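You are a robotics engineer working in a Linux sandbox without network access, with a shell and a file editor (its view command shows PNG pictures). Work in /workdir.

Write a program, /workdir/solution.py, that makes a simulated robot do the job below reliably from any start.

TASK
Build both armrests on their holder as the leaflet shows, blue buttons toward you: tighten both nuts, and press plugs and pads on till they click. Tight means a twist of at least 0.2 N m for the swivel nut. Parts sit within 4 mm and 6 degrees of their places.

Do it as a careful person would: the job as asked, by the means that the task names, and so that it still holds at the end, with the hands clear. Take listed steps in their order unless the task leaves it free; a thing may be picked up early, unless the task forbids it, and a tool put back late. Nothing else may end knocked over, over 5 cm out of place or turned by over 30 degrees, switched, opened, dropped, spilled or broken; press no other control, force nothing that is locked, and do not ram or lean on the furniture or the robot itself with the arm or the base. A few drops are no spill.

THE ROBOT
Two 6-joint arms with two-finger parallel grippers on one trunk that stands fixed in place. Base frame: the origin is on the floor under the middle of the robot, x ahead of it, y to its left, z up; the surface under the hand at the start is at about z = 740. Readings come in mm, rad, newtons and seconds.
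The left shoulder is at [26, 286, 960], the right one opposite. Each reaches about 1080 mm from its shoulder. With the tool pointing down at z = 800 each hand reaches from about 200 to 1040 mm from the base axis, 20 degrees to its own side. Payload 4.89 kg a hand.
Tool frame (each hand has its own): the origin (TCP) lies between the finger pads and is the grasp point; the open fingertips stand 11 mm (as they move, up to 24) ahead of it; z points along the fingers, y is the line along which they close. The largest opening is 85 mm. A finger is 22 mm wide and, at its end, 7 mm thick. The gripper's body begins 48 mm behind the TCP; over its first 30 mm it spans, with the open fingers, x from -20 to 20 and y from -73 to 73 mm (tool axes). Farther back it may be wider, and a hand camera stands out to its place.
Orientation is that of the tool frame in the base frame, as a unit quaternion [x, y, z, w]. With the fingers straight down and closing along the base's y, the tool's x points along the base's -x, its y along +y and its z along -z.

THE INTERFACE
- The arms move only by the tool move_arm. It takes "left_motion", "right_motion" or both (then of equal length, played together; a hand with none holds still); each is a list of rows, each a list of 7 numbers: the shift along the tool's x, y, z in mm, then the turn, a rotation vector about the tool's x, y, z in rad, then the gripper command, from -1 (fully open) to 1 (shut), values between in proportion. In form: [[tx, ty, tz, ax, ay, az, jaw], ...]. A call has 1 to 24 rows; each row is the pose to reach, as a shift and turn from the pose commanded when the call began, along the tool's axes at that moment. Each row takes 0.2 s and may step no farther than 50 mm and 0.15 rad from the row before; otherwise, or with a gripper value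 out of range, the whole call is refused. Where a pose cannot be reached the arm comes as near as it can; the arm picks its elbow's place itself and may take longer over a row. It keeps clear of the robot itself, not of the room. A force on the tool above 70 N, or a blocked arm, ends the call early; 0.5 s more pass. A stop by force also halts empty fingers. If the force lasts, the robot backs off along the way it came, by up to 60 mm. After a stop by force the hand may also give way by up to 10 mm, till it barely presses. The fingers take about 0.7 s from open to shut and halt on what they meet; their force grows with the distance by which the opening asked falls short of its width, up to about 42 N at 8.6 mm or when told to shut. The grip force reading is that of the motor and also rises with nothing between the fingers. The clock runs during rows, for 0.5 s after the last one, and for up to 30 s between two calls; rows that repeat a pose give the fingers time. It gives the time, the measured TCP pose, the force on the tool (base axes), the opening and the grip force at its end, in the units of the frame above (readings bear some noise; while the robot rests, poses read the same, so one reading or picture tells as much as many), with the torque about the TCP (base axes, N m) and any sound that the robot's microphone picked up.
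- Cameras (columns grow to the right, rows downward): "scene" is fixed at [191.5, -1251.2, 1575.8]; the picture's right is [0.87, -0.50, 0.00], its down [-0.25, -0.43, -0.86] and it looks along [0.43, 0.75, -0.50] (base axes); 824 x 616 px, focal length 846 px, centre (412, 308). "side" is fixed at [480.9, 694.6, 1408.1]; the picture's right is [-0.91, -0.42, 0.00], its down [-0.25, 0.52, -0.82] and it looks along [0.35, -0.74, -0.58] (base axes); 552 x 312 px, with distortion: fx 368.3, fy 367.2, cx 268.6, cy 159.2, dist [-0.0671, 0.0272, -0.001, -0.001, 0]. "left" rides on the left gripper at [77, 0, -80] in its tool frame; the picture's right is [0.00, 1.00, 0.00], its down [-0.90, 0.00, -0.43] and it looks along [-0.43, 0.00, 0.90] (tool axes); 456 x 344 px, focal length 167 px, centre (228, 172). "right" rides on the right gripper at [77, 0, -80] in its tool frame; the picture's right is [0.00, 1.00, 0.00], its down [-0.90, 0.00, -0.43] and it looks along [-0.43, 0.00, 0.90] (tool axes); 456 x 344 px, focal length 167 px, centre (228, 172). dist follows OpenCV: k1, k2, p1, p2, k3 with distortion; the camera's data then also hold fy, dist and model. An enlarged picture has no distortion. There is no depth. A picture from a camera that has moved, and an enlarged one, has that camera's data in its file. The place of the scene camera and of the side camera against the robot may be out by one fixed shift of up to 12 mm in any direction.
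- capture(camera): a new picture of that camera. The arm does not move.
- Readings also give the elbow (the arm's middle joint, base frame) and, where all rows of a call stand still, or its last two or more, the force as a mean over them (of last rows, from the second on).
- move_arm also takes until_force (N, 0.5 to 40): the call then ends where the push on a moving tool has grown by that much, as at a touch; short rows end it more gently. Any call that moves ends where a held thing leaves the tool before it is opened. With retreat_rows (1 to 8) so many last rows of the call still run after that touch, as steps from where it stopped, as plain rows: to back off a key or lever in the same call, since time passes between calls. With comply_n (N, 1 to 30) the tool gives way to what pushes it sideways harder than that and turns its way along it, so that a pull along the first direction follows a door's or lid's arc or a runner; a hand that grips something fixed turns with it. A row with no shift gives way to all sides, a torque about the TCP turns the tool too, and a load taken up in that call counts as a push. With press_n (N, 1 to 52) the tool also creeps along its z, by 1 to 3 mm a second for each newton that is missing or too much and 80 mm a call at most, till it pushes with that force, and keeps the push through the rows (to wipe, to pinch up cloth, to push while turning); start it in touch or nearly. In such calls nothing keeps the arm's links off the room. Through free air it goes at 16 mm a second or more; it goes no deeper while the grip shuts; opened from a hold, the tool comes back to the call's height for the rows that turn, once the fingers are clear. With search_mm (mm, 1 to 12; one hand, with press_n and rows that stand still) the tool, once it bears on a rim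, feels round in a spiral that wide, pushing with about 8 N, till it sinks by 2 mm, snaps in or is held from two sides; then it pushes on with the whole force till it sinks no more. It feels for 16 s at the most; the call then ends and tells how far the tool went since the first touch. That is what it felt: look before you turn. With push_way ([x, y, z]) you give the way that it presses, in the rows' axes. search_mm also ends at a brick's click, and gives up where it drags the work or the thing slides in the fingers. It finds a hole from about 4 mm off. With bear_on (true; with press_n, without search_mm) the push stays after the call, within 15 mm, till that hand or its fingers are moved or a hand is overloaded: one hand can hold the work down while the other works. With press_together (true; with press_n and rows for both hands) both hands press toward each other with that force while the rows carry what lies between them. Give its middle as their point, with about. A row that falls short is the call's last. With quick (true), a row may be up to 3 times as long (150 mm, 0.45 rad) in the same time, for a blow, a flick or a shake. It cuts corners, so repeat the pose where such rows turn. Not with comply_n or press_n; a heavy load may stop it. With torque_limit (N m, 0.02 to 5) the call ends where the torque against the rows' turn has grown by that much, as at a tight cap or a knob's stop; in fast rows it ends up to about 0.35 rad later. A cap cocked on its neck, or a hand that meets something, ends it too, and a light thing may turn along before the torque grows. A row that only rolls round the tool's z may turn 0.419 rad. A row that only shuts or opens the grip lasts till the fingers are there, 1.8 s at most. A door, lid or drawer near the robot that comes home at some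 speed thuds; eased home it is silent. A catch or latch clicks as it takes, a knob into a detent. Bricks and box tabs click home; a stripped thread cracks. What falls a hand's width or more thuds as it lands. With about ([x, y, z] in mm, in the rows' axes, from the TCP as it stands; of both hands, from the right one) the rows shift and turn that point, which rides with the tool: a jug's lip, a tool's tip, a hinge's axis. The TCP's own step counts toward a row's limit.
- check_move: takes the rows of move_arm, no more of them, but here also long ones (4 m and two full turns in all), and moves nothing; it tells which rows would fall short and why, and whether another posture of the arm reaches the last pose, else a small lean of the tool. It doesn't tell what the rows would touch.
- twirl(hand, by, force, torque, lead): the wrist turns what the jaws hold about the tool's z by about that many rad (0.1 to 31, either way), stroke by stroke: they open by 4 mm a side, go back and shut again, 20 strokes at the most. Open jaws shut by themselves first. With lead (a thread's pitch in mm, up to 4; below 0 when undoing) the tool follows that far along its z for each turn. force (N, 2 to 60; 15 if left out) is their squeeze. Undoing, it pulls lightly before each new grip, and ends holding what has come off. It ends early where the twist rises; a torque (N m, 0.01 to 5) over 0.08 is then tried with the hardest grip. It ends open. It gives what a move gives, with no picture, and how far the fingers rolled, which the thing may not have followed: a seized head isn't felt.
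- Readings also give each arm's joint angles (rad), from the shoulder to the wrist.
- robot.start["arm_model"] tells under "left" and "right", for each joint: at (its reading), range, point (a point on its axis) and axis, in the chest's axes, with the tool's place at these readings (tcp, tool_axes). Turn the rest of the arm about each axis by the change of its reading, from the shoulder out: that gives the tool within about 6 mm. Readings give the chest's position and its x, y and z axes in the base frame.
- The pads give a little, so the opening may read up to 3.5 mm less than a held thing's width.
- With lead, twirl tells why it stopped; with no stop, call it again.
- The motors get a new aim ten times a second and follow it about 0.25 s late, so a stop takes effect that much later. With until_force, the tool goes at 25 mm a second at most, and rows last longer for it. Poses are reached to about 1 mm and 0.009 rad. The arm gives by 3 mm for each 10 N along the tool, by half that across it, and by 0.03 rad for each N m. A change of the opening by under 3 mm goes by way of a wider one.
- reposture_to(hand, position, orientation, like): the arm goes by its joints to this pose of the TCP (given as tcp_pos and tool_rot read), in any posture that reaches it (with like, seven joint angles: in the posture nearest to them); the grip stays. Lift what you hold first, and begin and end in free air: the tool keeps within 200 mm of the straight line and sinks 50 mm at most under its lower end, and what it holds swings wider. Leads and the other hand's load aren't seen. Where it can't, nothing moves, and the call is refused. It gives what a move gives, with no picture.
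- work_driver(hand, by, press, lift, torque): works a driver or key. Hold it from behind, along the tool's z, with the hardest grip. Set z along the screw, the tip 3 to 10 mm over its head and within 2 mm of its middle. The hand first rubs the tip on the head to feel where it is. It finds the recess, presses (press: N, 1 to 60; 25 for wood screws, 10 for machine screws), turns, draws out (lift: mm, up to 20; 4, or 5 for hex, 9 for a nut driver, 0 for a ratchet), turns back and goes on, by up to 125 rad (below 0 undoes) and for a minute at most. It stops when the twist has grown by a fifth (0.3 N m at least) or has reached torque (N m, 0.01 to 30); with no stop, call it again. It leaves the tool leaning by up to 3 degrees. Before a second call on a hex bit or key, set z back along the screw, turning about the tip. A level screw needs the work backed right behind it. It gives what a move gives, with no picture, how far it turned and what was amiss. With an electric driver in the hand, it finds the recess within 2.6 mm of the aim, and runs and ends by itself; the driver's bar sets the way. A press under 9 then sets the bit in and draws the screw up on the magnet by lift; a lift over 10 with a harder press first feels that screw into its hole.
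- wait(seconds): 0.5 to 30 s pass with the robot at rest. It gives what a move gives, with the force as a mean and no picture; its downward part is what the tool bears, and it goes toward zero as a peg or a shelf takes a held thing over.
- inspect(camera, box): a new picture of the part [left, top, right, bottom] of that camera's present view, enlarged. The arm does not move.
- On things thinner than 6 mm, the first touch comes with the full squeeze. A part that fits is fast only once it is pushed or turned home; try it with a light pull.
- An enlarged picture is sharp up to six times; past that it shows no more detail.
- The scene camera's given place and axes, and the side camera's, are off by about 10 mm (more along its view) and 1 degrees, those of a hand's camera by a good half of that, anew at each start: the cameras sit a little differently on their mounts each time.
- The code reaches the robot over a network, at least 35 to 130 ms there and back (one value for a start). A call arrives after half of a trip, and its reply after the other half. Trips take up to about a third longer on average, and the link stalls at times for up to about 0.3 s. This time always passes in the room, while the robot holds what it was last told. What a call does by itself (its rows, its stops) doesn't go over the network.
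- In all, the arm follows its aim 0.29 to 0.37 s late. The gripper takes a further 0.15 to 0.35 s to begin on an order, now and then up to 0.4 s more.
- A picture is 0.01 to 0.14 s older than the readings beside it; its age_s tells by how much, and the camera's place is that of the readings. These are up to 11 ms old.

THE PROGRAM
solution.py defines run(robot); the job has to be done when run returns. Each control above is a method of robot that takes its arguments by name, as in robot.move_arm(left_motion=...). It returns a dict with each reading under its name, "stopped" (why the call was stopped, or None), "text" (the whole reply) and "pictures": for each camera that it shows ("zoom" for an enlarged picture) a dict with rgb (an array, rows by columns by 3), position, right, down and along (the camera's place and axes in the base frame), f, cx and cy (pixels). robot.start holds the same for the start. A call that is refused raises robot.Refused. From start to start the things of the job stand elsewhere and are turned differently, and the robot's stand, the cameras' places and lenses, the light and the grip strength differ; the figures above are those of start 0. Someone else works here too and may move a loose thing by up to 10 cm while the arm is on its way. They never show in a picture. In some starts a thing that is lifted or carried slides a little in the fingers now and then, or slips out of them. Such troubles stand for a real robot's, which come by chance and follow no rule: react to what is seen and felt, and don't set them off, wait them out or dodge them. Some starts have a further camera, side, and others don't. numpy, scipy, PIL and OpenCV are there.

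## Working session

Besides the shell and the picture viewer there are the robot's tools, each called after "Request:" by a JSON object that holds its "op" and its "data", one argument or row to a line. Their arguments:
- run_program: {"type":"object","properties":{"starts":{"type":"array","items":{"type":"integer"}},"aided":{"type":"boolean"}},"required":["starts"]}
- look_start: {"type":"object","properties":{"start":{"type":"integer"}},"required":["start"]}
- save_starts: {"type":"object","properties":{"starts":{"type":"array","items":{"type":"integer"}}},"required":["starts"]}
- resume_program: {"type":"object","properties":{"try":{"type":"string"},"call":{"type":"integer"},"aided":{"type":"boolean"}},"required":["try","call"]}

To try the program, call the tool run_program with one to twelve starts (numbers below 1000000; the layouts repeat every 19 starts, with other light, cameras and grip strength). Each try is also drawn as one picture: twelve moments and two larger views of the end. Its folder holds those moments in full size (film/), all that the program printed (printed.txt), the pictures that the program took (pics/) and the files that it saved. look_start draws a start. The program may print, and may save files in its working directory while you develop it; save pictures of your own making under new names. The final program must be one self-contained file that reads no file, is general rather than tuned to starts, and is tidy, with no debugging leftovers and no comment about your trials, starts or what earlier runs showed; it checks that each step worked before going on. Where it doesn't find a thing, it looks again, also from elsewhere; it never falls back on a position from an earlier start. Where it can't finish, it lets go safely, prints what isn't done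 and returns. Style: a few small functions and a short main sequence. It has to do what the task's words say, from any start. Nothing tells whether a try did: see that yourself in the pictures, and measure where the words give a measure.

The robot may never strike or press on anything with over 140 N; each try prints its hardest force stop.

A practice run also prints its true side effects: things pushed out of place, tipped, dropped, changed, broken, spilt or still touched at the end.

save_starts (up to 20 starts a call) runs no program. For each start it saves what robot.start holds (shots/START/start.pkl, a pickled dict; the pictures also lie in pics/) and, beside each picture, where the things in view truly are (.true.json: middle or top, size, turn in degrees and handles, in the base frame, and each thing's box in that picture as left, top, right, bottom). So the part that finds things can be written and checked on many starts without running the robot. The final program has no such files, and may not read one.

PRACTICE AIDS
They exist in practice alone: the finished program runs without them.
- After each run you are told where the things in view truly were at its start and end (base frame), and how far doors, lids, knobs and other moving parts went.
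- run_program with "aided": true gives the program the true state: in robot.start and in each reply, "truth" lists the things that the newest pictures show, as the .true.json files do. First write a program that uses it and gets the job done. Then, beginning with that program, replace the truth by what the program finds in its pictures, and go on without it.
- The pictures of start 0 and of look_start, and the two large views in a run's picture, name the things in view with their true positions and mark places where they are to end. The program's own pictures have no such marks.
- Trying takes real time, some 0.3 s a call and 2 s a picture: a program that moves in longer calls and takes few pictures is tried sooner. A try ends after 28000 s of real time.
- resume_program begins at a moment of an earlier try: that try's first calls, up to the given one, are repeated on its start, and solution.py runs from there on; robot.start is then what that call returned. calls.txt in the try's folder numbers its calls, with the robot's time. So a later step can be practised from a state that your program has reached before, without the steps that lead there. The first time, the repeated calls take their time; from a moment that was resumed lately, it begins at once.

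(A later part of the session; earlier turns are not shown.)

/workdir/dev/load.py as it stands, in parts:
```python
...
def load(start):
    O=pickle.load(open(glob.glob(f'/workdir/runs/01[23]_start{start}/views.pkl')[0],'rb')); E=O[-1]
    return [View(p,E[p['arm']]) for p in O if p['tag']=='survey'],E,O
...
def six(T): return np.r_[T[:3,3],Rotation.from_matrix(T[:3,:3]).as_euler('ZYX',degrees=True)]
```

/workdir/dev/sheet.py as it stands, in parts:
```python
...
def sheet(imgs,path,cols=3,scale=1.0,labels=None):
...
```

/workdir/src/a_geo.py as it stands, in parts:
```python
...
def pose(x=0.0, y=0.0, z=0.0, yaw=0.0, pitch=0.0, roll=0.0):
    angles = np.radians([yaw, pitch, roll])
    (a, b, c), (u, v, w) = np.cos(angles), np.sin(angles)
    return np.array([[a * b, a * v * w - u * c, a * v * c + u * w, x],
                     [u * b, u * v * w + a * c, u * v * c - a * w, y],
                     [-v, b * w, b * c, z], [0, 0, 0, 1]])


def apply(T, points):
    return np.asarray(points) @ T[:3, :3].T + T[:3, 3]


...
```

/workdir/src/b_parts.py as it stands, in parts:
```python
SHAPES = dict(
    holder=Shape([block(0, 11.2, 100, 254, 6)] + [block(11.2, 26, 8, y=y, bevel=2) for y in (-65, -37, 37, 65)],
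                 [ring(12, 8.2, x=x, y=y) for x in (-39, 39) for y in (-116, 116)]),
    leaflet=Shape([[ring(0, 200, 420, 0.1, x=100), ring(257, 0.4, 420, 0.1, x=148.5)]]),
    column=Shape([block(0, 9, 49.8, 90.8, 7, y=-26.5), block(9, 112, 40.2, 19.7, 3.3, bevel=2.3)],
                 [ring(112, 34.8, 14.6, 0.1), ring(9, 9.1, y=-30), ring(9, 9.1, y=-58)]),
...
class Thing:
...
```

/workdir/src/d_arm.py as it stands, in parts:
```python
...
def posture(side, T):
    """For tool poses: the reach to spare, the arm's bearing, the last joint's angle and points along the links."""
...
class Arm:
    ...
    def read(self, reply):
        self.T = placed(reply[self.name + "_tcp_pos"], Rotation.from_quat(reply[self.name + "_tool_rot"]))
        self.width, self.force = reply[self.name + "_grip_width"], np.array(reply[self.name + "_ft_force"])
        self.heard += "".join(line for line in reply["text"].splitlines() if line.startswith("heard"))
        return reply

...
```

```bash
cd /workdir; cat src/t_survey.py src/t_mech.py src/t_m2.py src/t_m3.py; cat dev/log.sh dev/allv.py dev/sheet.py dev/held.py
```

```text
import pickle
np.set_printoptions(precision=2,suppress=True,linewidth=170)
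OUT=[]
_view=Arm.view
def view(self,point,radius,tag=None):
    v=_view(self,point,radius); OUT.append(dict(arm=self.name,tag=tag,rgb=v.rgb,position=v.given[:3,3],right=v.given[:3,0],down=v.given[:3,1],along=v.given[:3,2],f=v.focal,cx=v.centre[0]+.5,cy=v.centre[1]+.5)); return v
Arm.view=view
def park(a): a.go(pose(420,500*a.side,1080,0,180))
def calibrate(arm,H):
    views=[]
    for turn,lean,off in ((0,30,5),(80,0,15),(0,-20,15),(-80,0,10)):
        arm.go(sight_pose(arm.side,H[:3,3],340,turn,lean,off),rest=2); views.append(arm.view(H[:3,3],140,'cal'))
    def scene(x):
        for v in views: v.T=v.given@pose(*x[:6])
        return [(v,SHAPES['holder'],H@pose(*x[6:])) for v in views]
    x,s=refine(scene,[4,4,4,1,1,1,10,10,.3,3],(14,9,6,4,2.5,1.5,1.5)); print('cal',x,round(s,2),(H@pose(*x[6:]))[:3,3])
    arm.mount=pose(*x[:6]); return H@pose(*x[6:])
def main(robot):
    L,R=Arm(robot,'left',1),Arm(robot,'right',-1)
    park(L)
    P=np.array([800,-50,TABLE]); R.go(sight_pose(-1,P,520),rest=2); v=R.view(P,220,'holder')
    c=[fit([v],'holder',T,(5,5,0,3),(4,3,2,1.5)) for T in candidates([v],'holder',[pose(z=TABLE,yaw=y) for y in range(-90,90,5)],np.array([[600,-300],[1000,200.]]),5)]
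    H=max(c,key=lambda c:c[1]*(colour(v,'holder',c[0])[2]>.06))[0]
    for a in (R,L):
        H=calibrate(a,H)
        pts=[(x,y) for y in ((-90,-355,-620) if a.side<0 else (175,440)) for x in (540,780,1020)]; pts[3:6]=pts[3:6][::-1]
        for x,y in pts:
            P=np.array([x,y,TABLE]); T=sight_pose(a.side,P,480)
            if not a.go(T,rest=2): print('stop',P)
            a.view(P,200,'survey')
            if norm(a.T[:3,3]-T[:3,3])>4: print('short',P,a.T[:3,3]-T[:3,3])
        park(a)
    OUT.append(dict(tag='end',H=H,left=L.mount,right=R.mount))
def run(robot):
    try: main(robot)
    finally: pickle.dump(OUT,open('views.pkl','wb'))

import pickle
np.set_printoptions(precision=1,suppress=True,linewidth=170)
OUT=[]
_view=Arm.view
def view(self,point,radius,tag=None):
    v=_view(self,point,radius); OUT.append(dict(arm=self.name,tag=tag,rgb=v.rgb,position=v.given[:3,3],right=v.given[:3,0],down=v.given[:3,1],along=v.given[:3,2],f=v.focal,cx=v.centre[0]+.5,cy=v.centre[1]+.5,mount=self.mount,tool=self.T,width=self.width)); return v
Arm.view=view
_read=Arm.read
def read(self,r):
    self.r=r; return _read(self,r)
Arm.read=read
def six(T): return np.r_[T[:3,3],Rotation.from_matrix(T[:3,:3]).as_euler('ZYX',degrees=True)]
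def say(s,tag,goal=None):
    r=s.r; print(f"{r['t']:.1f}",tag,'err' if goal is not None else 'at',six(s.T@inv(goal)@pose(*goal[:3,3]))-np.r_[goal[:3,3],0,0,0] if goal is not None else s.T[:3,3],'F',s.force,'Q',r[s.name+'_ft_torque'],'w',s.width,r[s.name+'_finger_force'],(r['stopped'] or '')[:150],[l for l in r['text'].split('\n') if not l.startswith(('left','right','t:','chest','stopped'))] or '')
def park(a): a.go(pose(420,500*a.side,1080,0,180))
def calibrate(arm,H):
    views=[]
    for turn,lean,off in ((0,30,5),(80,0,15),(0,-20,15),(-80,0,10)):
        arm.go(sight_pose(arm.side,H[:3,3],340,turn,lean,off),rest=2); views.append(arm.view(H[:3,3],140,'cal'))
    def scene(x):
        for v in views: v.T=v.given@pose(*x[:6])
        return [(v,SHAPES['holder'],H@pose(*x[6:])) for v in views]
    x,s=refine(scene,[4,4,4,1,1,1,10,10,.3,3],(14,9,6,4,2.5,1.5,1.5)); print('cal',x,round(s,2),(H@pose(*x[6:]))[:3,3])
    arm.mount=pose(*x[:6]); return H@pose(*x[6:])
GRIP=dict(column=(20,74),collar=(34,3),plug=(23,10.5),sleeve=(45.8,98),latch=(16,12),disc=(40,1.5),plate=(48,1.5),spacer=(22,1.5),nut=(25.8,4.5),pad=(57,4))
def grasp(name,lean=0,flip=0):
    w,zt=GRIP[name]
    return pose(z=zt+11*abs(np.sin(np.radians(lean))),yaw=flip)@pose(pitch=180-lean)@pose(z=-fingertip(w))
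def look(a,name,T,sig=(3,3,0,3),reaches=(12,8,5,3,2,1.5),tag=''):
    sh=SHAPES[name]; v=a.view(apply(T,sh.middle),sh.radius*1.1+12,tag)
    T2,sc=fit([v],name,T,sig,reaches)
    print('  fit',name,tag,six(inv(T)@T2),round(sc,2),six(T2)); a.score=sc; OUT[-1].update(name=name,T=T2,T0=T)
    return T2
def travel(a,goal,z,step=45):
    up,down=within_reach(a.side,[raised(T,max(0,z-T[2,3])) for T in (a.aim,goal)])
    return a.follow([sweep(a.side,a.aim,up),sweep(a.side,up,down),sweep(a.side,down,goal)],step,2)
def fetch(a,name,T,target,lean=0,flip=0,hover=70,carry=790,over=20):
    G=grasp(name,lean,flip); w=GRIP[name][0]; rnd=0 if name in('disc','spacer','nut') else 3
    a.opening=OPEN
    travel(a,raised(T@G,hover),1000)
    T=look(a,name,T,(3,3,0,rnd))
    if a.score<.25: raise SystemError('absent '+name)
    a.opening=min(85,w+20)
    a.go(raised(T@G,12),step=30)
    a.go(T@G,until_force=15)
    held=inv(a.T)@T
    a.grip(0); say(a,'grip',T@G)
    travel(a,raised(target@G,over),max(carry,target[2,3]+over)+G[2,3],25); say(a,'carried')
    if a.width<5: raise SystemError('lost '+name)
    T2=look(a,name,a.T@held,(2,2,2,rnd,1,1),(8,5,3,2,1.5),'held')
    return inv(a.T)@T2
def line_up(a,goal):
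    for h in (8,4,2):
        a.go(raised(goal,h))
    say(a,'over',raised(goal,2))
def leave(a,name,w=None,h=60):
    a.grip(w or min(85,GRIP[name][0]+16)); say(a,'open'); a.aim=a.T; a.go(raised(a.T,h),rest=2)
def push(a,goal,depth,force=10,step=3):
    a.go(raised(goal,-depth),step=step,until_force=force); say(a,'in',goal)
def check(a,name,T,sig):
    T=look(a,name,T,sig,tag='seated')
    if a.score<.18: raise SystemError('not seated '+name)
    return T
def main(robot):
    a=Arm(robot,'right',-1); b=Arm(robot,'left',1); park(b)
    ST=calibrate(a,pose(800,-160,TABLE))@pose(0,-95,12)
    T=pose(1006,-613.5,TABLE,-36)@pose(0,27); P=ST@pose(yaw=180,z=14)
    goal=P@inv(fetch(a,'column',T,P,-20,180,60,778))
    line_up(a,goal)
    push(a,goal,17)
    leave(a,'column')
    C=check(a,'column',ST@pose(yaw=180),(2,2,2,2))@pose(yaw=180)
    P=C@pose(z=112)
    goal=P@inv(fetch(a,'collar',pose(744,-409,TABLE,158-180),P))
    line_up(a,goal)
    push(a,goal,68,10,5)
    leave(a,'collar',h=90)
    look(a,'collar',ST@pose(z=9.5),(2,2,2,2))
    goal=P@inv(fetch(a,'plug',pose(708.3,-128.8,TABLE,24),P))
    line_up(a,goal)
    a.go(goal,press_n=25,rest=4); say(a,'press',goal)
    leave(a,'plug')
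    check(a,'plug',ST@pose(z=102.6),(2,2,2,2))
    P=C@pose(z=123.6)
    goal=P@inv(fetch(a,'sleeve',pose(856,-696.5,TABLE,144),P,hover=60))
    line_up(a,goal)
    push(a,goal,15)
    for k in range(3):
        push(a,goal,105,12,6)
        if a.force[2]>8: break
    dz=a.T[2,3]-goal[2,3]
    leave(a,'sleeve',h=70)
    S=check(a,'sleeve',raised(P,dz),(2,2,2,2))
    P=S@pose(-37.4,0,122.3)
    goal=P@inv(fetch(a,'latch',pose(929,-498,TABLE,20),P,over=20))
    line_up(a,goal)
    push(a,goal,20)
    leave(a,'latch',h=70)
    look(a,'latch',P@pose(z=-11),(2,2,4,2))
    P=S@pose(z=162)
    goal=P@inv(fetch(a,'disc',pose(839,-464,TABLE,0),P))
    line_up(a,goal)
    push(a,goal,43)
    leave(a,'disc',h=70)
    check(a,'disc',S@pose(z=122.3),(2,2,2,0))
    goal=P@inv(fetch(a,'plate',pose(895,-370,TABLE,13),P))
    line_up(a,goal)
    push(a,goal,35)
    leave(a,'plate',h=70)
    PL=check(a,'plate',S@pose(z=130.3),(2,2,2,2))
    goal=P@inv(fetch(a,'spacer',pose(682,-310,TABLE,0),P))
    line_up(a,goal)
    push(a,goal,26)
    leave(a,'spacer',h=70)
    look(a,'spacer',S@pose(z=140),(2,2,2,0))
    goal=P@inv(fetch(a,'nut',pose(761.8,-333.4,TABLE,0),P))
    line_up(a,goal)
    push(a,goal,16,5,2)
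    for k in range(3):
        a.read(robot.twirl(hand='right',by=25,torque=0.35,lead=1.25)); a.aim=a.T; say(a,'twirl',goal); print(a.r['text'][-600:] if k==0 else '',list(a.r) if k==0 else '')
        if a.r['stopped'] or 'twist' in a.r['text']: break
    leave(a,'nut',h=70)
    look(a,'nut',S@pose(z=148),(2,2,3,0))
    P=PL@pose(z=19)
    goal=P@inv(fetch(a,'pad',pose(911.5,-178,TABLE,112.5-180),P,over=25))
    line_up(a,goal)
    push(a,goal,12,10,2)
    a.play([a.aim]*5,press_n=30); say(a,'press',goal)
    leave(a,'pad',h=90)
    look(a,'pad',PL@pose(z=10),(2,2,3,2,1,1))
def run(robot):
    try: main(robot)
    except SystemError as e: print('abort',e)
    finally: pickle.dump(OUT,open('views.pkl','wb'))

import pickle
np.set_printoptions(precision=1,suppress=True,linewidth=170)
OUT=[]
_view=Arm.view
def view(self,point,radius,tag=None):
    v=_view(self,point,radius); OUT.append(dict(arm=self.name,tag=tag,rgb=v.rgb,position=v.given[:3,3],right=v.given[:3,0],down=v.given[:3,1],along=v.given[:3,2],f=v.focal,cx=v.centre[0]+.5,cy=v.centre[1]+.5,mount=self.mount,tool=self.T,width=self.width)); return v
Arm.view=view
_read=Arm.read
def read(self,r):
    self.r=r; return _read(self,r)
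Arm.read=read
def six(T): return np.r_[T[:3,3],Rotation.from_matrix(T[:3,:3]).as_euler('ZYX',degrees=True)]
def say(s,tag,goal=None):
    r=s.r; print(f"{r['t']:.1f}",tag,'err' if goal is not None else 'at',six(s.T@inv(goal)@pose(*goal[:3,3]))-np.r_[goal[:3,3],0,0,0] if goal is not None else s.T[:3,3],'F',s.force,'Q',r[s.name+'_ft_torque'],'w',s.width,r[s.name+'_finger_force'],(r['stopped'] or '')[:150],[l for l in r['text'].split('\n') if not l.startswith(('left','right','t:','chest','stopped'))] or '')
def park(a): a.go(pose(420,500*a.side,1080,0,180))
def calibrate(arm,H):
    views=[]
    for turn,lean,off in ((0,30,5),(80,0,15),(0,-20,15),(-80,0,10)):
        arm.go(sight_pose(arm.side,H[:3,3],340,turn,lean,off),rest=2); views.append(arm.view(H[:3,3],140,'cal'))
    def scene(x):
        for v in views: v.T=v.given@pose(*x[:6])
        return [(v,SHAPES['holder'],H@pose(*x[6:])) for v in views]
    x,s=refine(scene,[4,4,4,1,1,1,10,10,.3,3],(14,9,6,4,2.5,1.5,1.5)); print('cal',x,round(s,2),(H@pose(*x[6:]))[:3,3])
    arm.mount=pose(*x[:6]); return H@pose(*x[6:])
GRIP=dict(column=(20,74),collar=(34,3),plug=(23,10.5),sleeve=(45.8,98),latch=(16,12),disc=(40,1.5),plate=(48,1.5),spacer=(22,1.5),nut=(25.8,4.5),pad=(57,4))
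def grasp(name,lean=0,flip=0):
    w,zt=GRIP[name]
    return pose(z=zt+11*abs(np.sin(np.radians(lean))),yaw=flip)@pose(pitch=180-lean)@pose(z=-fingertip(w))
def look(a,name,T,sig=(3,3,0,3),reaches=(12,8,5,3,2,1.5),tag=''):
    sh=SHAPES[name]; v=a.view(apply(T,sh.middle),sh.radius*1.1+12,tag)
    T2,sc=fit([v],name,T,sig,reaches)
    print('  fit',name,tag,six(inv(T)@T2),round(sc,2),six(T2)); a.score=sc; OUT[-1].update(name=name,T=T2,T0=T)
    return T2
def travel(a,goal,z,step=45):
    up,down=within_reach(a.side,[raised(T,max(0,z-T[2,3])) for T in (a.aim,goal)])
    return a.follow([sweep(a.side,a.aim,up),sweep(a.side,up,down),sweep(a.side,down,goal)],step,2)
def fetch(a,name,T,target,lean=0,flip=0,hover=70,carry=790,over=20):
    G=grasp(name,lean,flip); w=GRIP[name][0]; rnd=0 if name in('disc','spacer','nut') else 3
    a.opening=OPEN
    travel(a,raised(T@G,hover),1000)
    T=look(a,name,T,(3,3,0,rnd))
    if a.score<.25: raise SystemError('absent '+name)
    a.opening=min(85,w+20)
    a.go(raised(T@G,12),step=30)
    a.go(T@G,until_force=15)
    held=inv(a.T)@T
    a.grip(0); say(a,'grip',T@G)
    travel(a,raised(target@G,over),max(carry,target[2,3]+over)+G[2,3],25); say(a,'carried')
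    if a.width<5: raise SystemError('lost '+name)
    T2=look(a,name,a.T@held,(2,2,2,rnd,1,1),(8,5,3,2,1.5),'held')
    return inv(a.T)@T2
def line_up(a,goal):
    for h in (8,4,2):
        a.go(raised(goal,h))
    say(a,'over',raised(goal,2))
def leave(a,name,w=None,h=60):
    a.grip(w or min(85,GRIP[name][0]+16)); say(a,'open'); a.aim=a.T; a.go(raised(a.T,h),rest=2)
def push(a,goal,depth,force=10,step=3):
    a.go(raised(goal,-depth),step=step,until_force=force); say(a,'in',goal)
def check(a,name,T,sig):
    T=look(a,name,T,sig,tag='seated')
    if a.score<.18: raise SystemError('not seated '+name)
    return T

def main(robot):
    a=Arm(robot,'right',-1); a.mount=np.array([[0.999955, -0.003386, -0.008806, 4.438006], [0.003353, 0.999987, -0.003749, 2.397893], [0.008819, 0.00372, 0.999954, 3.818991], [0.0, 0.0, 0.0, 1.0]])
    S=pose(800.7,-255.8,778,1); PL=S@pose(z=132)
    P=pose(700,-500,TABLE,90)
    goal=P@inv(fetch(a,'nut',pose(761.8,-333.4,TABLE,90),P,lean=11))
    push(a,goal,3,5,3); leave(a,'nut')
    P=S@pose(z=162)
    held=fetch(a,'nut',pose(700,-500,TABLE,0),P); print('held',six(held))
    goal=P@inv(held)
    line_up(a,goal)
    push(a,goal,16,5,2)
    a.play([a.aim]*3,press_n=6); say(a,'press',goal)
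    for k in range(3):
        a.play([a.aim@pose(yaw=8*j) for j in range(1,7)],press_n=6); say(a,'turn',goal)
    a.view(P[:3,3],30)
    for k in range(4):
        a.read(robot.twirl(hand='right',by=31,torque=0.35,lead=1.25)); a.aim=a.T; say(a,'twirl',goal); print(a.r['text'][-200:])
        if a.r['stopped'] or 'twist' in a.r['text']: break
    leave(a,'nut',h=70)
    look(a,'nut',S@pose(z=150),(2,2,3,0))
    P=PL@pose(z=19)
    goal=P@inv(fetch(a,'pad',pose(911.5,-178,TABLE,112.5-180),P,over=35))
    a.go(raised(goal,12))
    push(a,goal,22,10,2)
    a.play([a.aim]*5,press_n=30); say(a,'press',goal)
    leave(a,'pad',h=90)
    look(a,'pad',PL@pose(z=10),(2,2,3,2,1,1))
def run(robot):
    try: main(robot)
    except SystemError as e: print('abort',e)
    finally: pickle.dump(OUT,open('views.pkl','wb'))

import pickle
np.set_printoptions(precision=1,suppress=True,linewidth=170)
OUT=[]
_view=Arm.view
def view(self,point,radius,tag=None):
    v=_view(self,point,radius); OUT.append(dict(arm=self.name,tag=tag,rgb=v.rgb,position=v.given[:3,3],right=v.given[:3,0],down=v.given[:3,1],along=v.given[:3,2],f=v.focal,cx=v.centre[0]+.5,cy=v.centre[1]+.5,mount=self.mount,tool=self.T,width=self.width)); return v
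Arm.view=view
_read=Arm.read
def read(self,r):
    self.r=r; return _read(self,r)
Arm.read=read
def six(T): return np.r_[T[:3,3],Rotation.from_matrix(T[:3,:3]).as_euler('ZYX',degrees=True)]
def say(s,tag,goal=None):
    r=s.r; print(f"{r['t']:.1f}",tag,'err' if goal is not None else 'at',six(s.T@inv(goal)@pose(*goal[:3,3]))-np.r_[goal[:3,3],0,0,0] if goal is not None else s.T[:3,3],'F',s.force,'Q',r[s.name+'_ft_torque'],'w',s.width,r[s.name+'_finger_force'],(r['stopped'] or '')[:150],[l for l in r['text'].split('\n') if not l.startswith(('left','right','t:','chest','stopped'))] or '')
def park(a): a.go(pose(420,500*a.side,1080,0,180))
def calibrate(arm,H):
    views=[]
    for turn,lean,off in ((0,30,5),(80,0,15),(0,-20,15),(-80,0,10)):
        arm.go(sight_pose(arm.side,H[:3,3],340,turn,lean,off),rest=2); views.append(arm.view(H[:3,3],140,'cal'))
    def scene(x):
        for v in views: v.T=v.given@pose(*x[:6])
        return [(v,SHAPES['holder'],H@pose(*x[6:])) for v in views]
    x,s=refine(scene,[4,4,4,1,1,1,10,10,.3,3],(14,9,6,4,2.5,1.5,1.5)); print('cal',x,round(s,2),(H@pose(*x[6:]))[:3,3])
    arm.mount=pose(*x[:6]); return H@pose(*x[6:])
GRIP=dict(column=(20,74),collar=(34,3),plug=(23,10.5),sleeve=(45.8,98),latch=(16,12),disc=(40,1.5),plate=(48,1.5),spacer=(22,1.5),nut=(25.8,4.5),pad=(57,4))
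def grasp(name,lean=0,flip=0):
    w,zt=GRIP[name]
    return pose(z=zt+11*abs(np.sin(np.radians(lean))),yaw=flip)@pose(pitch=180-lean)@pose(z=-fingertip(w))
def look(a,name,T,sig=(3,3,0,3),reaches=(12,8,5,3,2,1.5),tag=''):
    sh=SHAPES[name]; v=a.view(apply(T,sh.middle),sh.radius*1.1+12,tag)
    T2,sc=fit([v],name,T,sig,reaches)
    print('  fit',name,tag,six(inv(T)@T2),round(sc,2),six(T2)); a.score=sc; OUT[-1].update(name=name,T=T2,T0=T)
    return T2
def travel(a,goal,z,step=45):
    up,down=within_reach(a.side,[raised(T,max(0,z-T[2,3])) for T in (a.aim,goal)])
    return a.follow([sweep(a.side,a.aim,up),sweep(a.side,up,down),sweep(a.side,down,goal)],step,2)
def fetch(a,name,T,target,lean=0,flip=0,hover=70,carry=790,over=20):
    G=grasp(name,lean,flip); w=GRIP[name][0]; rnd=0 if name in('disc','spacer','nut') else 3
    a.opening=OPEN
    travel(a,raised(T@G,hover),1000)
    T=look(a,name,T,(3,3,0,rnd))
    if a.score<.25: raise SystemError('absent '+name)
    a.opening=min(85,w+20)
    a.go(raised(T@G,12),step=30)
    a.go(T@G,until_force=15)
    held=inv(a.T)@T
    a.grip(0); say(a,'grip',T@G)
    travel(a,raised(target@G,over),max(carry,target[2,3]+over)+G[2,3],25); say(a,'carried')
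    if a.width<5: raise SystemError('lost '+name)
    T2=look(a,name,a.T@held,(2,2,2,rnd,1,1),(8,5,3,2,1.5),'held')
    return inv(a.T)@T2
def line_up(a,goal):
    for h in (8,4,2):
        a.go(raised(goal,h))
    say(a,'over',raised(goal,2))
def leave(a,name,w=None,h=60):
    a.grip(w or min(85,GRIP[name][0]+16)); say(a,'open'); a.aim=a.T; a.go(raised(a.T,h),rest=2)
def push(a,goal,depth,force=10,step=3):
    a.go(raised(goal,-depth),step=step,until_force=force); say(a,'in',goal)
def check(a,name,T,sig):
    T=look(a,name,T,sig,tag='seated')
    if a.score<.18: raise SystemError('not seated '+name)
    return T

def main(robot):
    a=Arm(robot,'right',-1); a.mount=np.array([[0.999955, -0.003386, -0.008806, 4.438006], [0.003353, 0.999987, -0.003749, 2.397893], [0.008819, 0.00372, 0.999954, 3.818991], [0.0, 0.0, 0.0, 1.0]])
    S=pose(800.7,-255.8,778,1); PL=S@pose(z=132)
    a.opening=OPEN; travel(a,raised(PL@grasp('plate'),70),1000)
    PL=look(a,'plate',PL,(3,3,0,4)); P=PL@pose(z=19)
    goal=P@inv(fetch(a,'pad',pose(911.5,-178,TABLE,112.5-180),P,over=25))
    print([t for t in robot.capture(camera='scene')['truth'] if 'pad' in t['name']])
    line_up(a,goal)
    push(a,goal,12,6,2)
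    for f in (15,25,35):
        a.play([a.aim]*8,press_n=f); say(a,'press',goal)
        if a.heard: break
    a.go(pose(*a.T[:3,3],4)@pose(*-a.T[:3,3])@a.T); say(a,'turned',goal)
    leave(a,'pad',h=90)
    look(a,'pad',PL@pose(z=10,yaw=3),(2,2,3,2,1,1))
def run(robot):
    try: main(robot)
    except SystemError as e: print('abort',e)
    finally: pickle.dump(OUT,open('views.pkl','wb'))
sed -e 's/stopped in row \([0-9]*\) ([a-z]* hand): the force on the tool changed.*as far along as/STOP\1/' $1/printed.txt | cut -c1-230 | grep -v '^right_\|^chest\|^left_'
exec(open('/workdir/dev/load.py').read())
O=pickle.load(open(sys.argv[1]+'/views.pkl','rb'))
ims=[];lab=[]
for p in O[int(sys.argv[2]):int(sys.argv[3])]:
    if 'rgb' in p:
        v=View(p,p['mount']); ims.append(draw(v,p['name'],p['T']) if 'name' in p else v.rgb); lab.append(str(p.get('name'))+' '+str(p['tag']))
sheet(ims,'/workdir/pics/a.png',3,1,lab)
import numpy as np, cv2
def sheet(imgs,path,cols=3,scale=1.0,labels=None):
    h=max(i.shape[0] for i in imgs); w=max(i.shape[1] for i in imgs)
    rows=(len(imgs)+cols-1)//cols
    S=np.zeros((rows*h,cols*w,3),np.uint8)
    for k,i in enumerate(imgs):
        y,x=(k//cols)*h,(k%cols)*w
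        S[y:y+i.shape[0],x:x+i.shape[1]]=i if i.ndim==3 else i[...,None]
        if labels: cv2.putText(S,str(labels[k]),(x+4,y+16),0,0.5,(255,0,255),1,cv2.LINE_AA)
    if scale!=1: S=cv2.resize(S,None,fx=scale,fy=scale,interpolation=cv2.INTER_AREA if scale<1 else cv2.INTER_CUBIC)
    cv2.imwrite(path,S[...,::-1])
exec(open('/workdir/dev/load.py').read())
O=pickle.load(open(sys.argv[1]+'/views.pkl','rb'))
ims=[];lab=[]
for p in O:
    if p['tag']==sys.argv[2] and 'name' in p:
        v=View(p,p['mount']); ims.append(draw(v,p['name'],p['T0' if len(sys.argv)>3 else 'T'])); lab.append(p['name'])
sheet(ims,'/workdir/pics/a.png',3,1,lab)
```

View /workdir/start0/pics/000_scene.png

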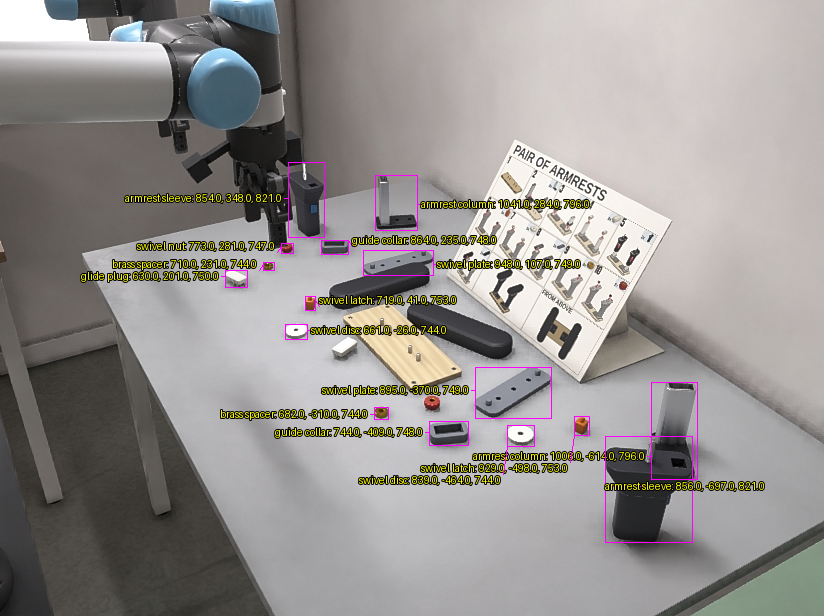

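```bash
cd /workdir; export OMP_NUM_THREADS=1 OPENBLAS_NUM_THREADS=1; (python dev/plan1.py 0 1 2 3 4 5 6 7 8 9 > /tmp/p1.txt 2>&1 &) ; python dev/plan1.py 10 11 12 13 14 15 16 17 18 > /tmp/p2.txt 2>&1; sleep 30; cat /tmp/p1.txt /tmp/p2.txt
```

```text
0  colu coll plug slee latc disc plat 30(w48 L20/20) spac nut pad NOROUTE 32(w58 L10/10) 42s
1  colu coll plug slee latc disc plat spac nut pad 30(w58 L5/5) NOROUTE NONE1 39s
2  colu coll plug slee latc disc plat 27(w48 L20/20) spac nut pad 35(w58 L10/10) NOROUTE NOROUTE 31s
3  colu coll plug slee STAGE15(w46 L30/30)[ 825. -575.] latc 32(w16 L30/30) disc plat spac nut pad NONE-1 NOROUTE 31s
4  colu coll plug slee latc 22(w16 L10/10) disc plat spac nut pad 25(w58 L10/10) NOROUTE 35s
5  colu coll plug slee latc 24(w16 L10/10) 30(w16 L30/30) disc plat spac 24(w22 L10/10) 53(w22 L40/40) NOROUTE nut 29(w26 L40/40) NOROUTE NOROUTE pad 38(w58 L5/5) NOROUTE 38s
6  colu coll plug slee latc STAGE30(w16 L30/30)[ 575. -175.] disc plat spac nut pad 24(w58 L30/30) NOROUTE 33s
7  colu coll plug slee latc disc plat spac 23(w22 L20/20) nut pad NOROUTE 33s
8  colu coll plug slee STAGE11(w46 L20/20)[ 850. -550.] latc disc 31(w40 L30/30) plat spac 29(w22 L30/30) nut 25(w26 L30/30) NOROUTE pad 32(w58 L10/10) NOROUTE NOROUTE 33s
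9  colu coll plug slee latc disc plat spac 31(w22 L5/5) nut NOROUTE pad 25(w58 L10/10) 40(w58 L40/40) NOROUTE 27s
10  colu coll plug slee latc NONE-1 disc plat spac nut pad NOROUTE 44s
11  colu coll plug slee STAGE24(w8 L20/20)[ 850. -450.] 39(w8 L60/60) latc NONE-1 disc plat spac 29(w22 L30/30) NOROUTE nut pad NONE-1 NONE1 41s
12  colu coll 23(w34 L10/10) plug slee STAGE15(w46 L30/30)[ 700. -375.] latc 33(w16 L30/30) NOROUTE disc plat spac 22(w22 L20/20) nut pad 42(w58 L30/30) NOROUTE 31s
13  colu coll plug slee 23(w8 L10/10) latc disc plat STAGE36(w48 L10/10)[600.  25.] spac 23(w22 L20/20) NOROUTE 39(w22 L40/40) NOROUTE nut NOROUTE pad NOROUTE NOROUTE 46s
14  colu coll plug STAGE19(w45 L30/30)[ 800. -275.] slee STAGE18(w46 L40/40)[ 675. -425.] latc disc plat spac NONE1 nut pad NONE1 61s
15  colu STAGE12(w20 L20/20)[ 838. -552.] coll plug slee STAGE24(w8 L20/20)[850. 400.] latc 27(w16 L20/20) NOROUTE 25(w16 L20/20) disc plat spac STAGE35(w22 L50/50)[825. 200.] nut pad NOROUTE 42s
16  colu 25(w20 L20/20) STAGE12(w20 L20/20)[525. 148.] coll plug slee latc disc plat NONE-1 spac 36(w22 L40/40) NOROUTE nut pad NOROUTE 31s
17  colu coll plug slee 25(w8 L20/20) latc 36(w16 L30/30) NOROUTE disc plat spac 26(w22 L5/5) nut pad 30s
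18  colu 39(w40 L40/40) coll plug slee latc STAGE9(w16 L5/5)[ 550. -200.] disc plat spac 29(w22 L30/30) NOROUTE nut pad 29(w58 L10/10) NOROUTE NOROUTE 31s
```

```bash
cd /workdir; cat > dev/top.py <<'EOF'
exec(open('/workdir/dev/load.py').read())
def topview(things,s=0.42,marks=()):
    im=np.full((int(900*s),int(1400*s),3),235,np.uint8)
    def px(p): p=np.asarray(p); return np.c_[(640-p[...,1].ravel())*s,(1300-p[...,0].ravel())*s].round().astype(np.int32)
    for side in (1,-1):
        cv2.circle(im,tuple(px([60,420*side])[0].tolist()),int(815*s),(200,200,255),1)
    for t in things:
        for N,D,V in SHAPES[t.name].solids:
            c=dict(holder=(220,180,100),leaflet=(150,150,255),pad=(0,0,0),sleeve=(60,60,60),column=(0,120,0),nut=(255,0,0),latch=(255,128,0),spacer=(150,130,0)).get(t.name,(100,100,140))
            cv2.polylines(im,[cv2.convexHull(px(apply(t.T,V)))],True,c,1,cv2.LINE_AA)
    for m in marks: cv2.drawMarker(im,tuple(px(m)[0].tolist()),(255,0,255),0,8)
    return im
if __name__=='__main__':
    ims=[topview([Thing(n,T) for n,T in pickle.load(open(f'/workdir/dev/found{l}.pkl','rb'))],0.33) for l in range(19)]
    sheet(ims,'/workdir/pics/a.png',4,1,list(range(19)))
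EOF
python dev/top.py
```

```text
(no output)
```

View /workdir/pics/a.png

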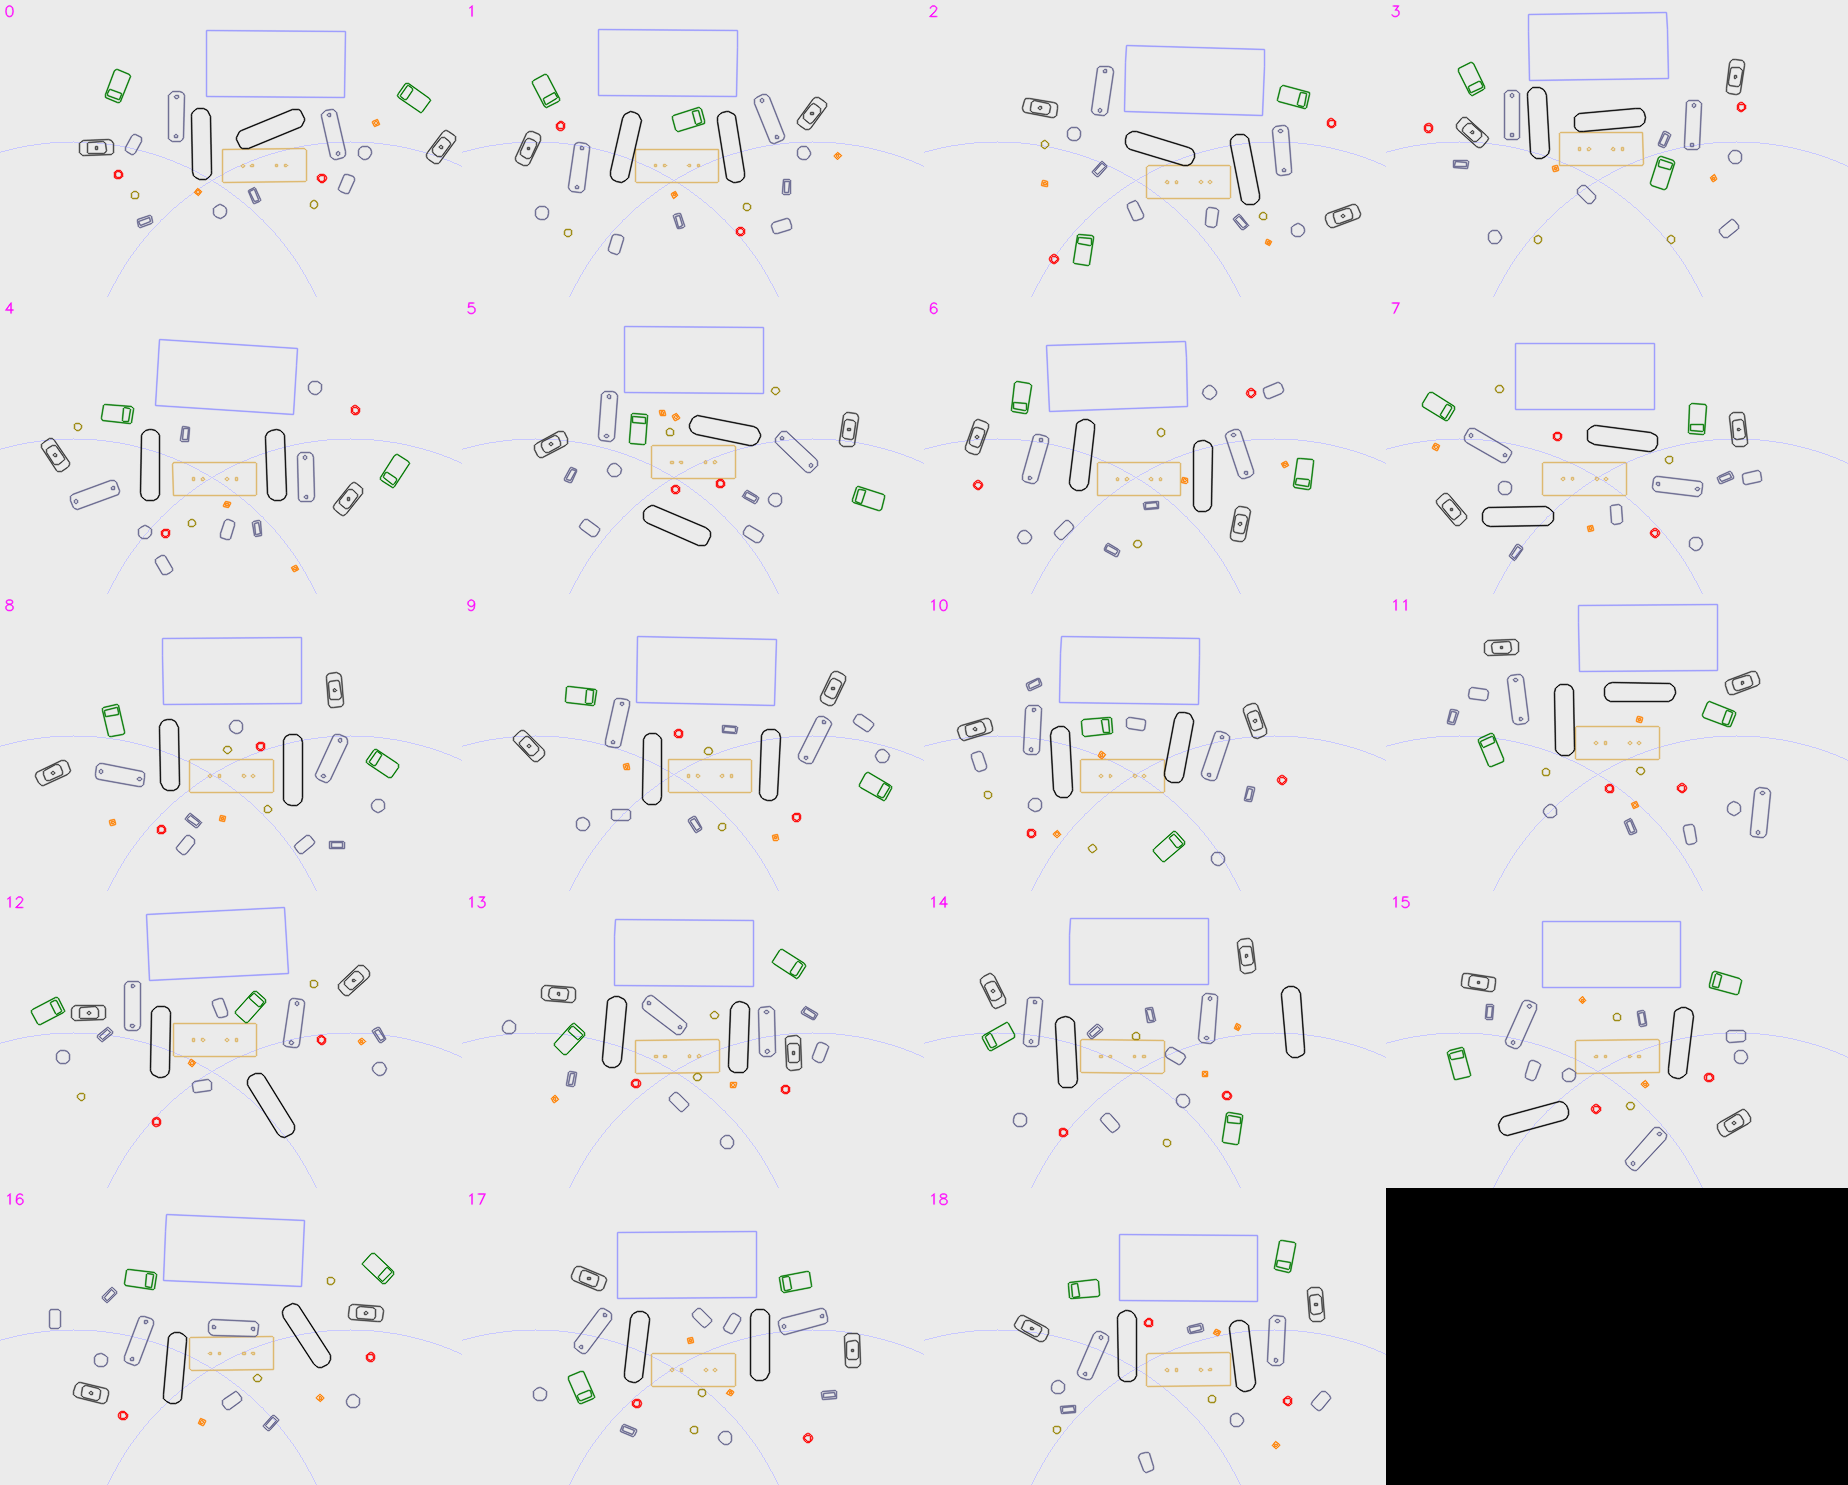

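```bash
cd /workdir; for d in runs/01[23]_start*; do grep '^cal' $d/printed.txt | awk -F']' '{print $2"]"}' | tr '\n' ' '; echo; done | head -20
cat > /tmp/q.py <<'EOF'
exec(open('/workdir/dev/load.py').read())
for l in range(19):
    H=pickle.load(open(f'/workdir/dev/found{l}.pkl','rb'))[0][1]
    print(l,six(H)[:4],[[round(float(posture(a,H@pose(0,95*s,225,0,180))[0])) for a in (-1,1)] for s in (-1,1)])
EOF
python /tmp/q.py; tail -30 runs/016_start19/printed.txt | cut -c1-260; ls runs/016_start19
```

```text
 0.55 [ 800.04 -160.05  739.3 ]  0.51 [ 799.73 -159.68  739.97] 
 0.52 [800.32 -10.05 739.43]  0.59 [799.84  -9.87 740.24] 
 0.59 [ 749.5  -160.72  739.06]  0.55 [ 749.73 -160.75  739.81] 
 0.57 [849.53 -10.12 739.33]  0.56 [849.64 -10.26 739.66] 
 0.58 [749.65  -9.82 739.53]  0.57 [749.74  -9.72 739.96] 
 0.5 [800.1  -60.09 739.14]  0.52 [800.55 -59.73 740.03] 
 0.52 [749.58 -10.39 739.25]  0.53 [749.49 -10.16 739.94] 
 0.52 [750.36  39.34 739.35]  0.53 [750.39  39.71 740.08] 
 0.57 [749.71 -60.41 739.42]  0.52 [750.08 -60.27 739.87] 
 0.56 [ 749.98 -109.94  739.33]  0.45 [ 750.31 -109.89  739.89] 
 0.53 [749.87  39.79 739.02]  0.57 [750.2   39.88 740.17] 
 0.52 [849.6  -60.62 739.79]  0.52 [849.98 -60.25 739.97] 
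 0.51 [850.16 -10.3  739.83]  0.48 [850.19  -9.99 739.71] 
 0.47 [800.16 -10.91 739.32]  0.52 [800.45 -10.99 740.01] 
 0.57 [799.88  40.38 739.34]  0.55 [800.02  40.23 739.65] 
 0.52 [799.88 -60.62 739.35]  0.43 [799.93 -60.43 739.99] 
 0.48 [799.78 -60.67 739.32]  0.55 [800.01 -60.58 740.09] 
 0.54 [749.86 -60.13 739.58]  0.55 [750.11 -60.36 740.01] 
 0.57 [ 750.12 -160.51  738.9 ]  0.45 [ 750.37 -160.4   739.79] 
0 [ 799.7 -159.7  740.     0.3] [[125, -109], [66, 5]]
1 [799.8  -9.9 740.2  -0. ] [[81, -18], [-7, 74]]
2 [ 749.7 -160.8  739.8    0.3] [[171, -74], [109, 44]]
3 [849.6 -10.3 739.7   0. ] [[37, -57], [-46, 30]]
4 [749.7  -9.7 740.    0.1] [[125, 21], [33, 117]]
5 [800.6 -59.7 740.    0.1] [[98, -47], [19, 52]]
6 [749.5 -10.2 739.9   0. ] [[125, 21], [33, 117]]
7 [750.4  39.7 740.1  -0.1] [[104, 49], [3, 136]]
8 [750.1 -60.3 739.9   0.2] [[143, -9], [60, 95]]
9 [ 750.3 -109.9  739.9   -0.1] [[159, -41], [85, 70]]
10 [750.2  39.9 740.2   0. ] [[104, 49], [3, 136]]
11 [850.  -60.2 740.    0.2] [[53, -86], [-22, 10]]
12 [850.2 -10.  739.7  -0.1] [[37, -58], [-47, 30]]
13 [800.4 -11.  740.    0.3] [[81, -19], [-6, 73]]
14 [800.   40.2 739.6  -0.3] [[62, 10], [-35, 92]]
15 [799.9 -60.4 740.    0.4] [[98, -47], [20, 53]]
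16 [800.  -60.6 740.1   0.1] [[99, -47], [20, 53]]
17 [750.1 -60.4 740.   -0.2] [[143, -9], [60, 94]]
18 [ 750.4 -160.4  739.8    0.6] [[170, -75], [109, 44]]
0.0, 1.112, 1.78, 1.56, 2.709]
right_elbow: [326.8, -402.6, 1293.1]
chest position: [0.1, -0.0, 960.2]
chest axes: [[1.0, 0.0, 0.0], [0.0, 1.0, 0.0], [0.0, 0.0, 1.0]]
fingers rolled: 15.882
strokes: 6
398.7 twirl err [   1.1   -0.6   -9.3 -154.5   -0.5    0.1] F [ 0.2  0.2 -0.3] Q [-0.01, 0.0, 0.0] w 38.5 0.1  ['fingers rolled: 15.708', 'strokes: 6']
0, 1.115, 1.789, 1.576, 2.717]
right_elbow: [325.3, -400.5, 1290.7]
chest position: [0.1, -0.0, 960.2]
chest axes: [[1.0, 0.0, 0.0], [0.0, 1.0, 0.0], [0.0, 0.0, 1.0]]
fingers rolled: 15.708
strokes: 6
444.9 twirl err [  0.6  -0.2  -9.3 -34.3  -0.   -0.6] F [-0.9 -0.3 -0.3] Q [0.01, 0.0, 0.0] w 38.9 0.1 the twist at the wrist rose to the torque asked for ['fingers rolled: 4.468', 'strokes: 5']
1290.6]
chest position: [0.1, -0.0, 960.2]
chest axes: [[1.0, 0.0, 0.0], [0.0, 1.0, 0.0], [0.0, 0.0, 1.0]]
fingers rolled: 4.468
strokes: 5
stopped: the twist at the wrist rose to the torque asked for
446.5 open at [ 800.9 -255.5  959.5] F [-0.3  0.4  0. ] Q [0.05, -0.01, -0.03] w 41.8 0.1  
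  fit nut  [-2.   0.4 -0.5 -0.   0.   0. ] 0.34 [ 798.7 -255.4  927.5    1.     0.     0. ]
  fit pad  [ 1.4 -0.2  0.  -0.3  0.   0. ] 0.32 [ 911.9 -179.4  739.7  -67.8    0.     0. ]
456.4 grip err [-0.8 -0.8 -0.3 -0.  -0.1 -0.1] F [ 0.5 -0.1 -0.4] Q [0.07, 0.06, -0.02] w 58.0 23.1  
462.7 carried at [ 802.  -254.6  987.5] F [-0.6  0.  -1.9] Q [0.01, -0.03, 0.03] w 58.0 22.8  
  fit pad held [-0.3 -1.1  3.3  0.3  0.6 -0.2] 0.36 [ 801.2 -254.9  967.5    1.     0.6   -0.4]
466.6 in err [ 0.3 -0.   3.2  0.   0.4  0.1] F [ 0.7 -0.6  1.2] Q [0.02, 0.03, 0.04] w 58.0 23.0 stopped in row 11 (right hand): the force on the tool changed by as much as was asked; the commanded pose now lies on the row's line, as far along as  
468.3 press err [ 0.6 -0.5 -1.4  0.  -0.3  0.2] F [-0.7  0.4 20.5] Q [0.03, 0.0, 0.01] w 58.0 22.5  
470.5 open at [ 801.7 -256.2  947.9] F [-0.2  0.   0.5] Q [0.02, -0.05, -0.01] w 73.1 0.1  
  fit pad  [-0.3 -1.  11.6 -0.1  1.1 -1.1] 0.49 [ 800.4 -256.9  931.6    0.9    1.1   -1.1]
calls.txt
film
film.png
pics
printed.txt
solution.py
views.pkl
```

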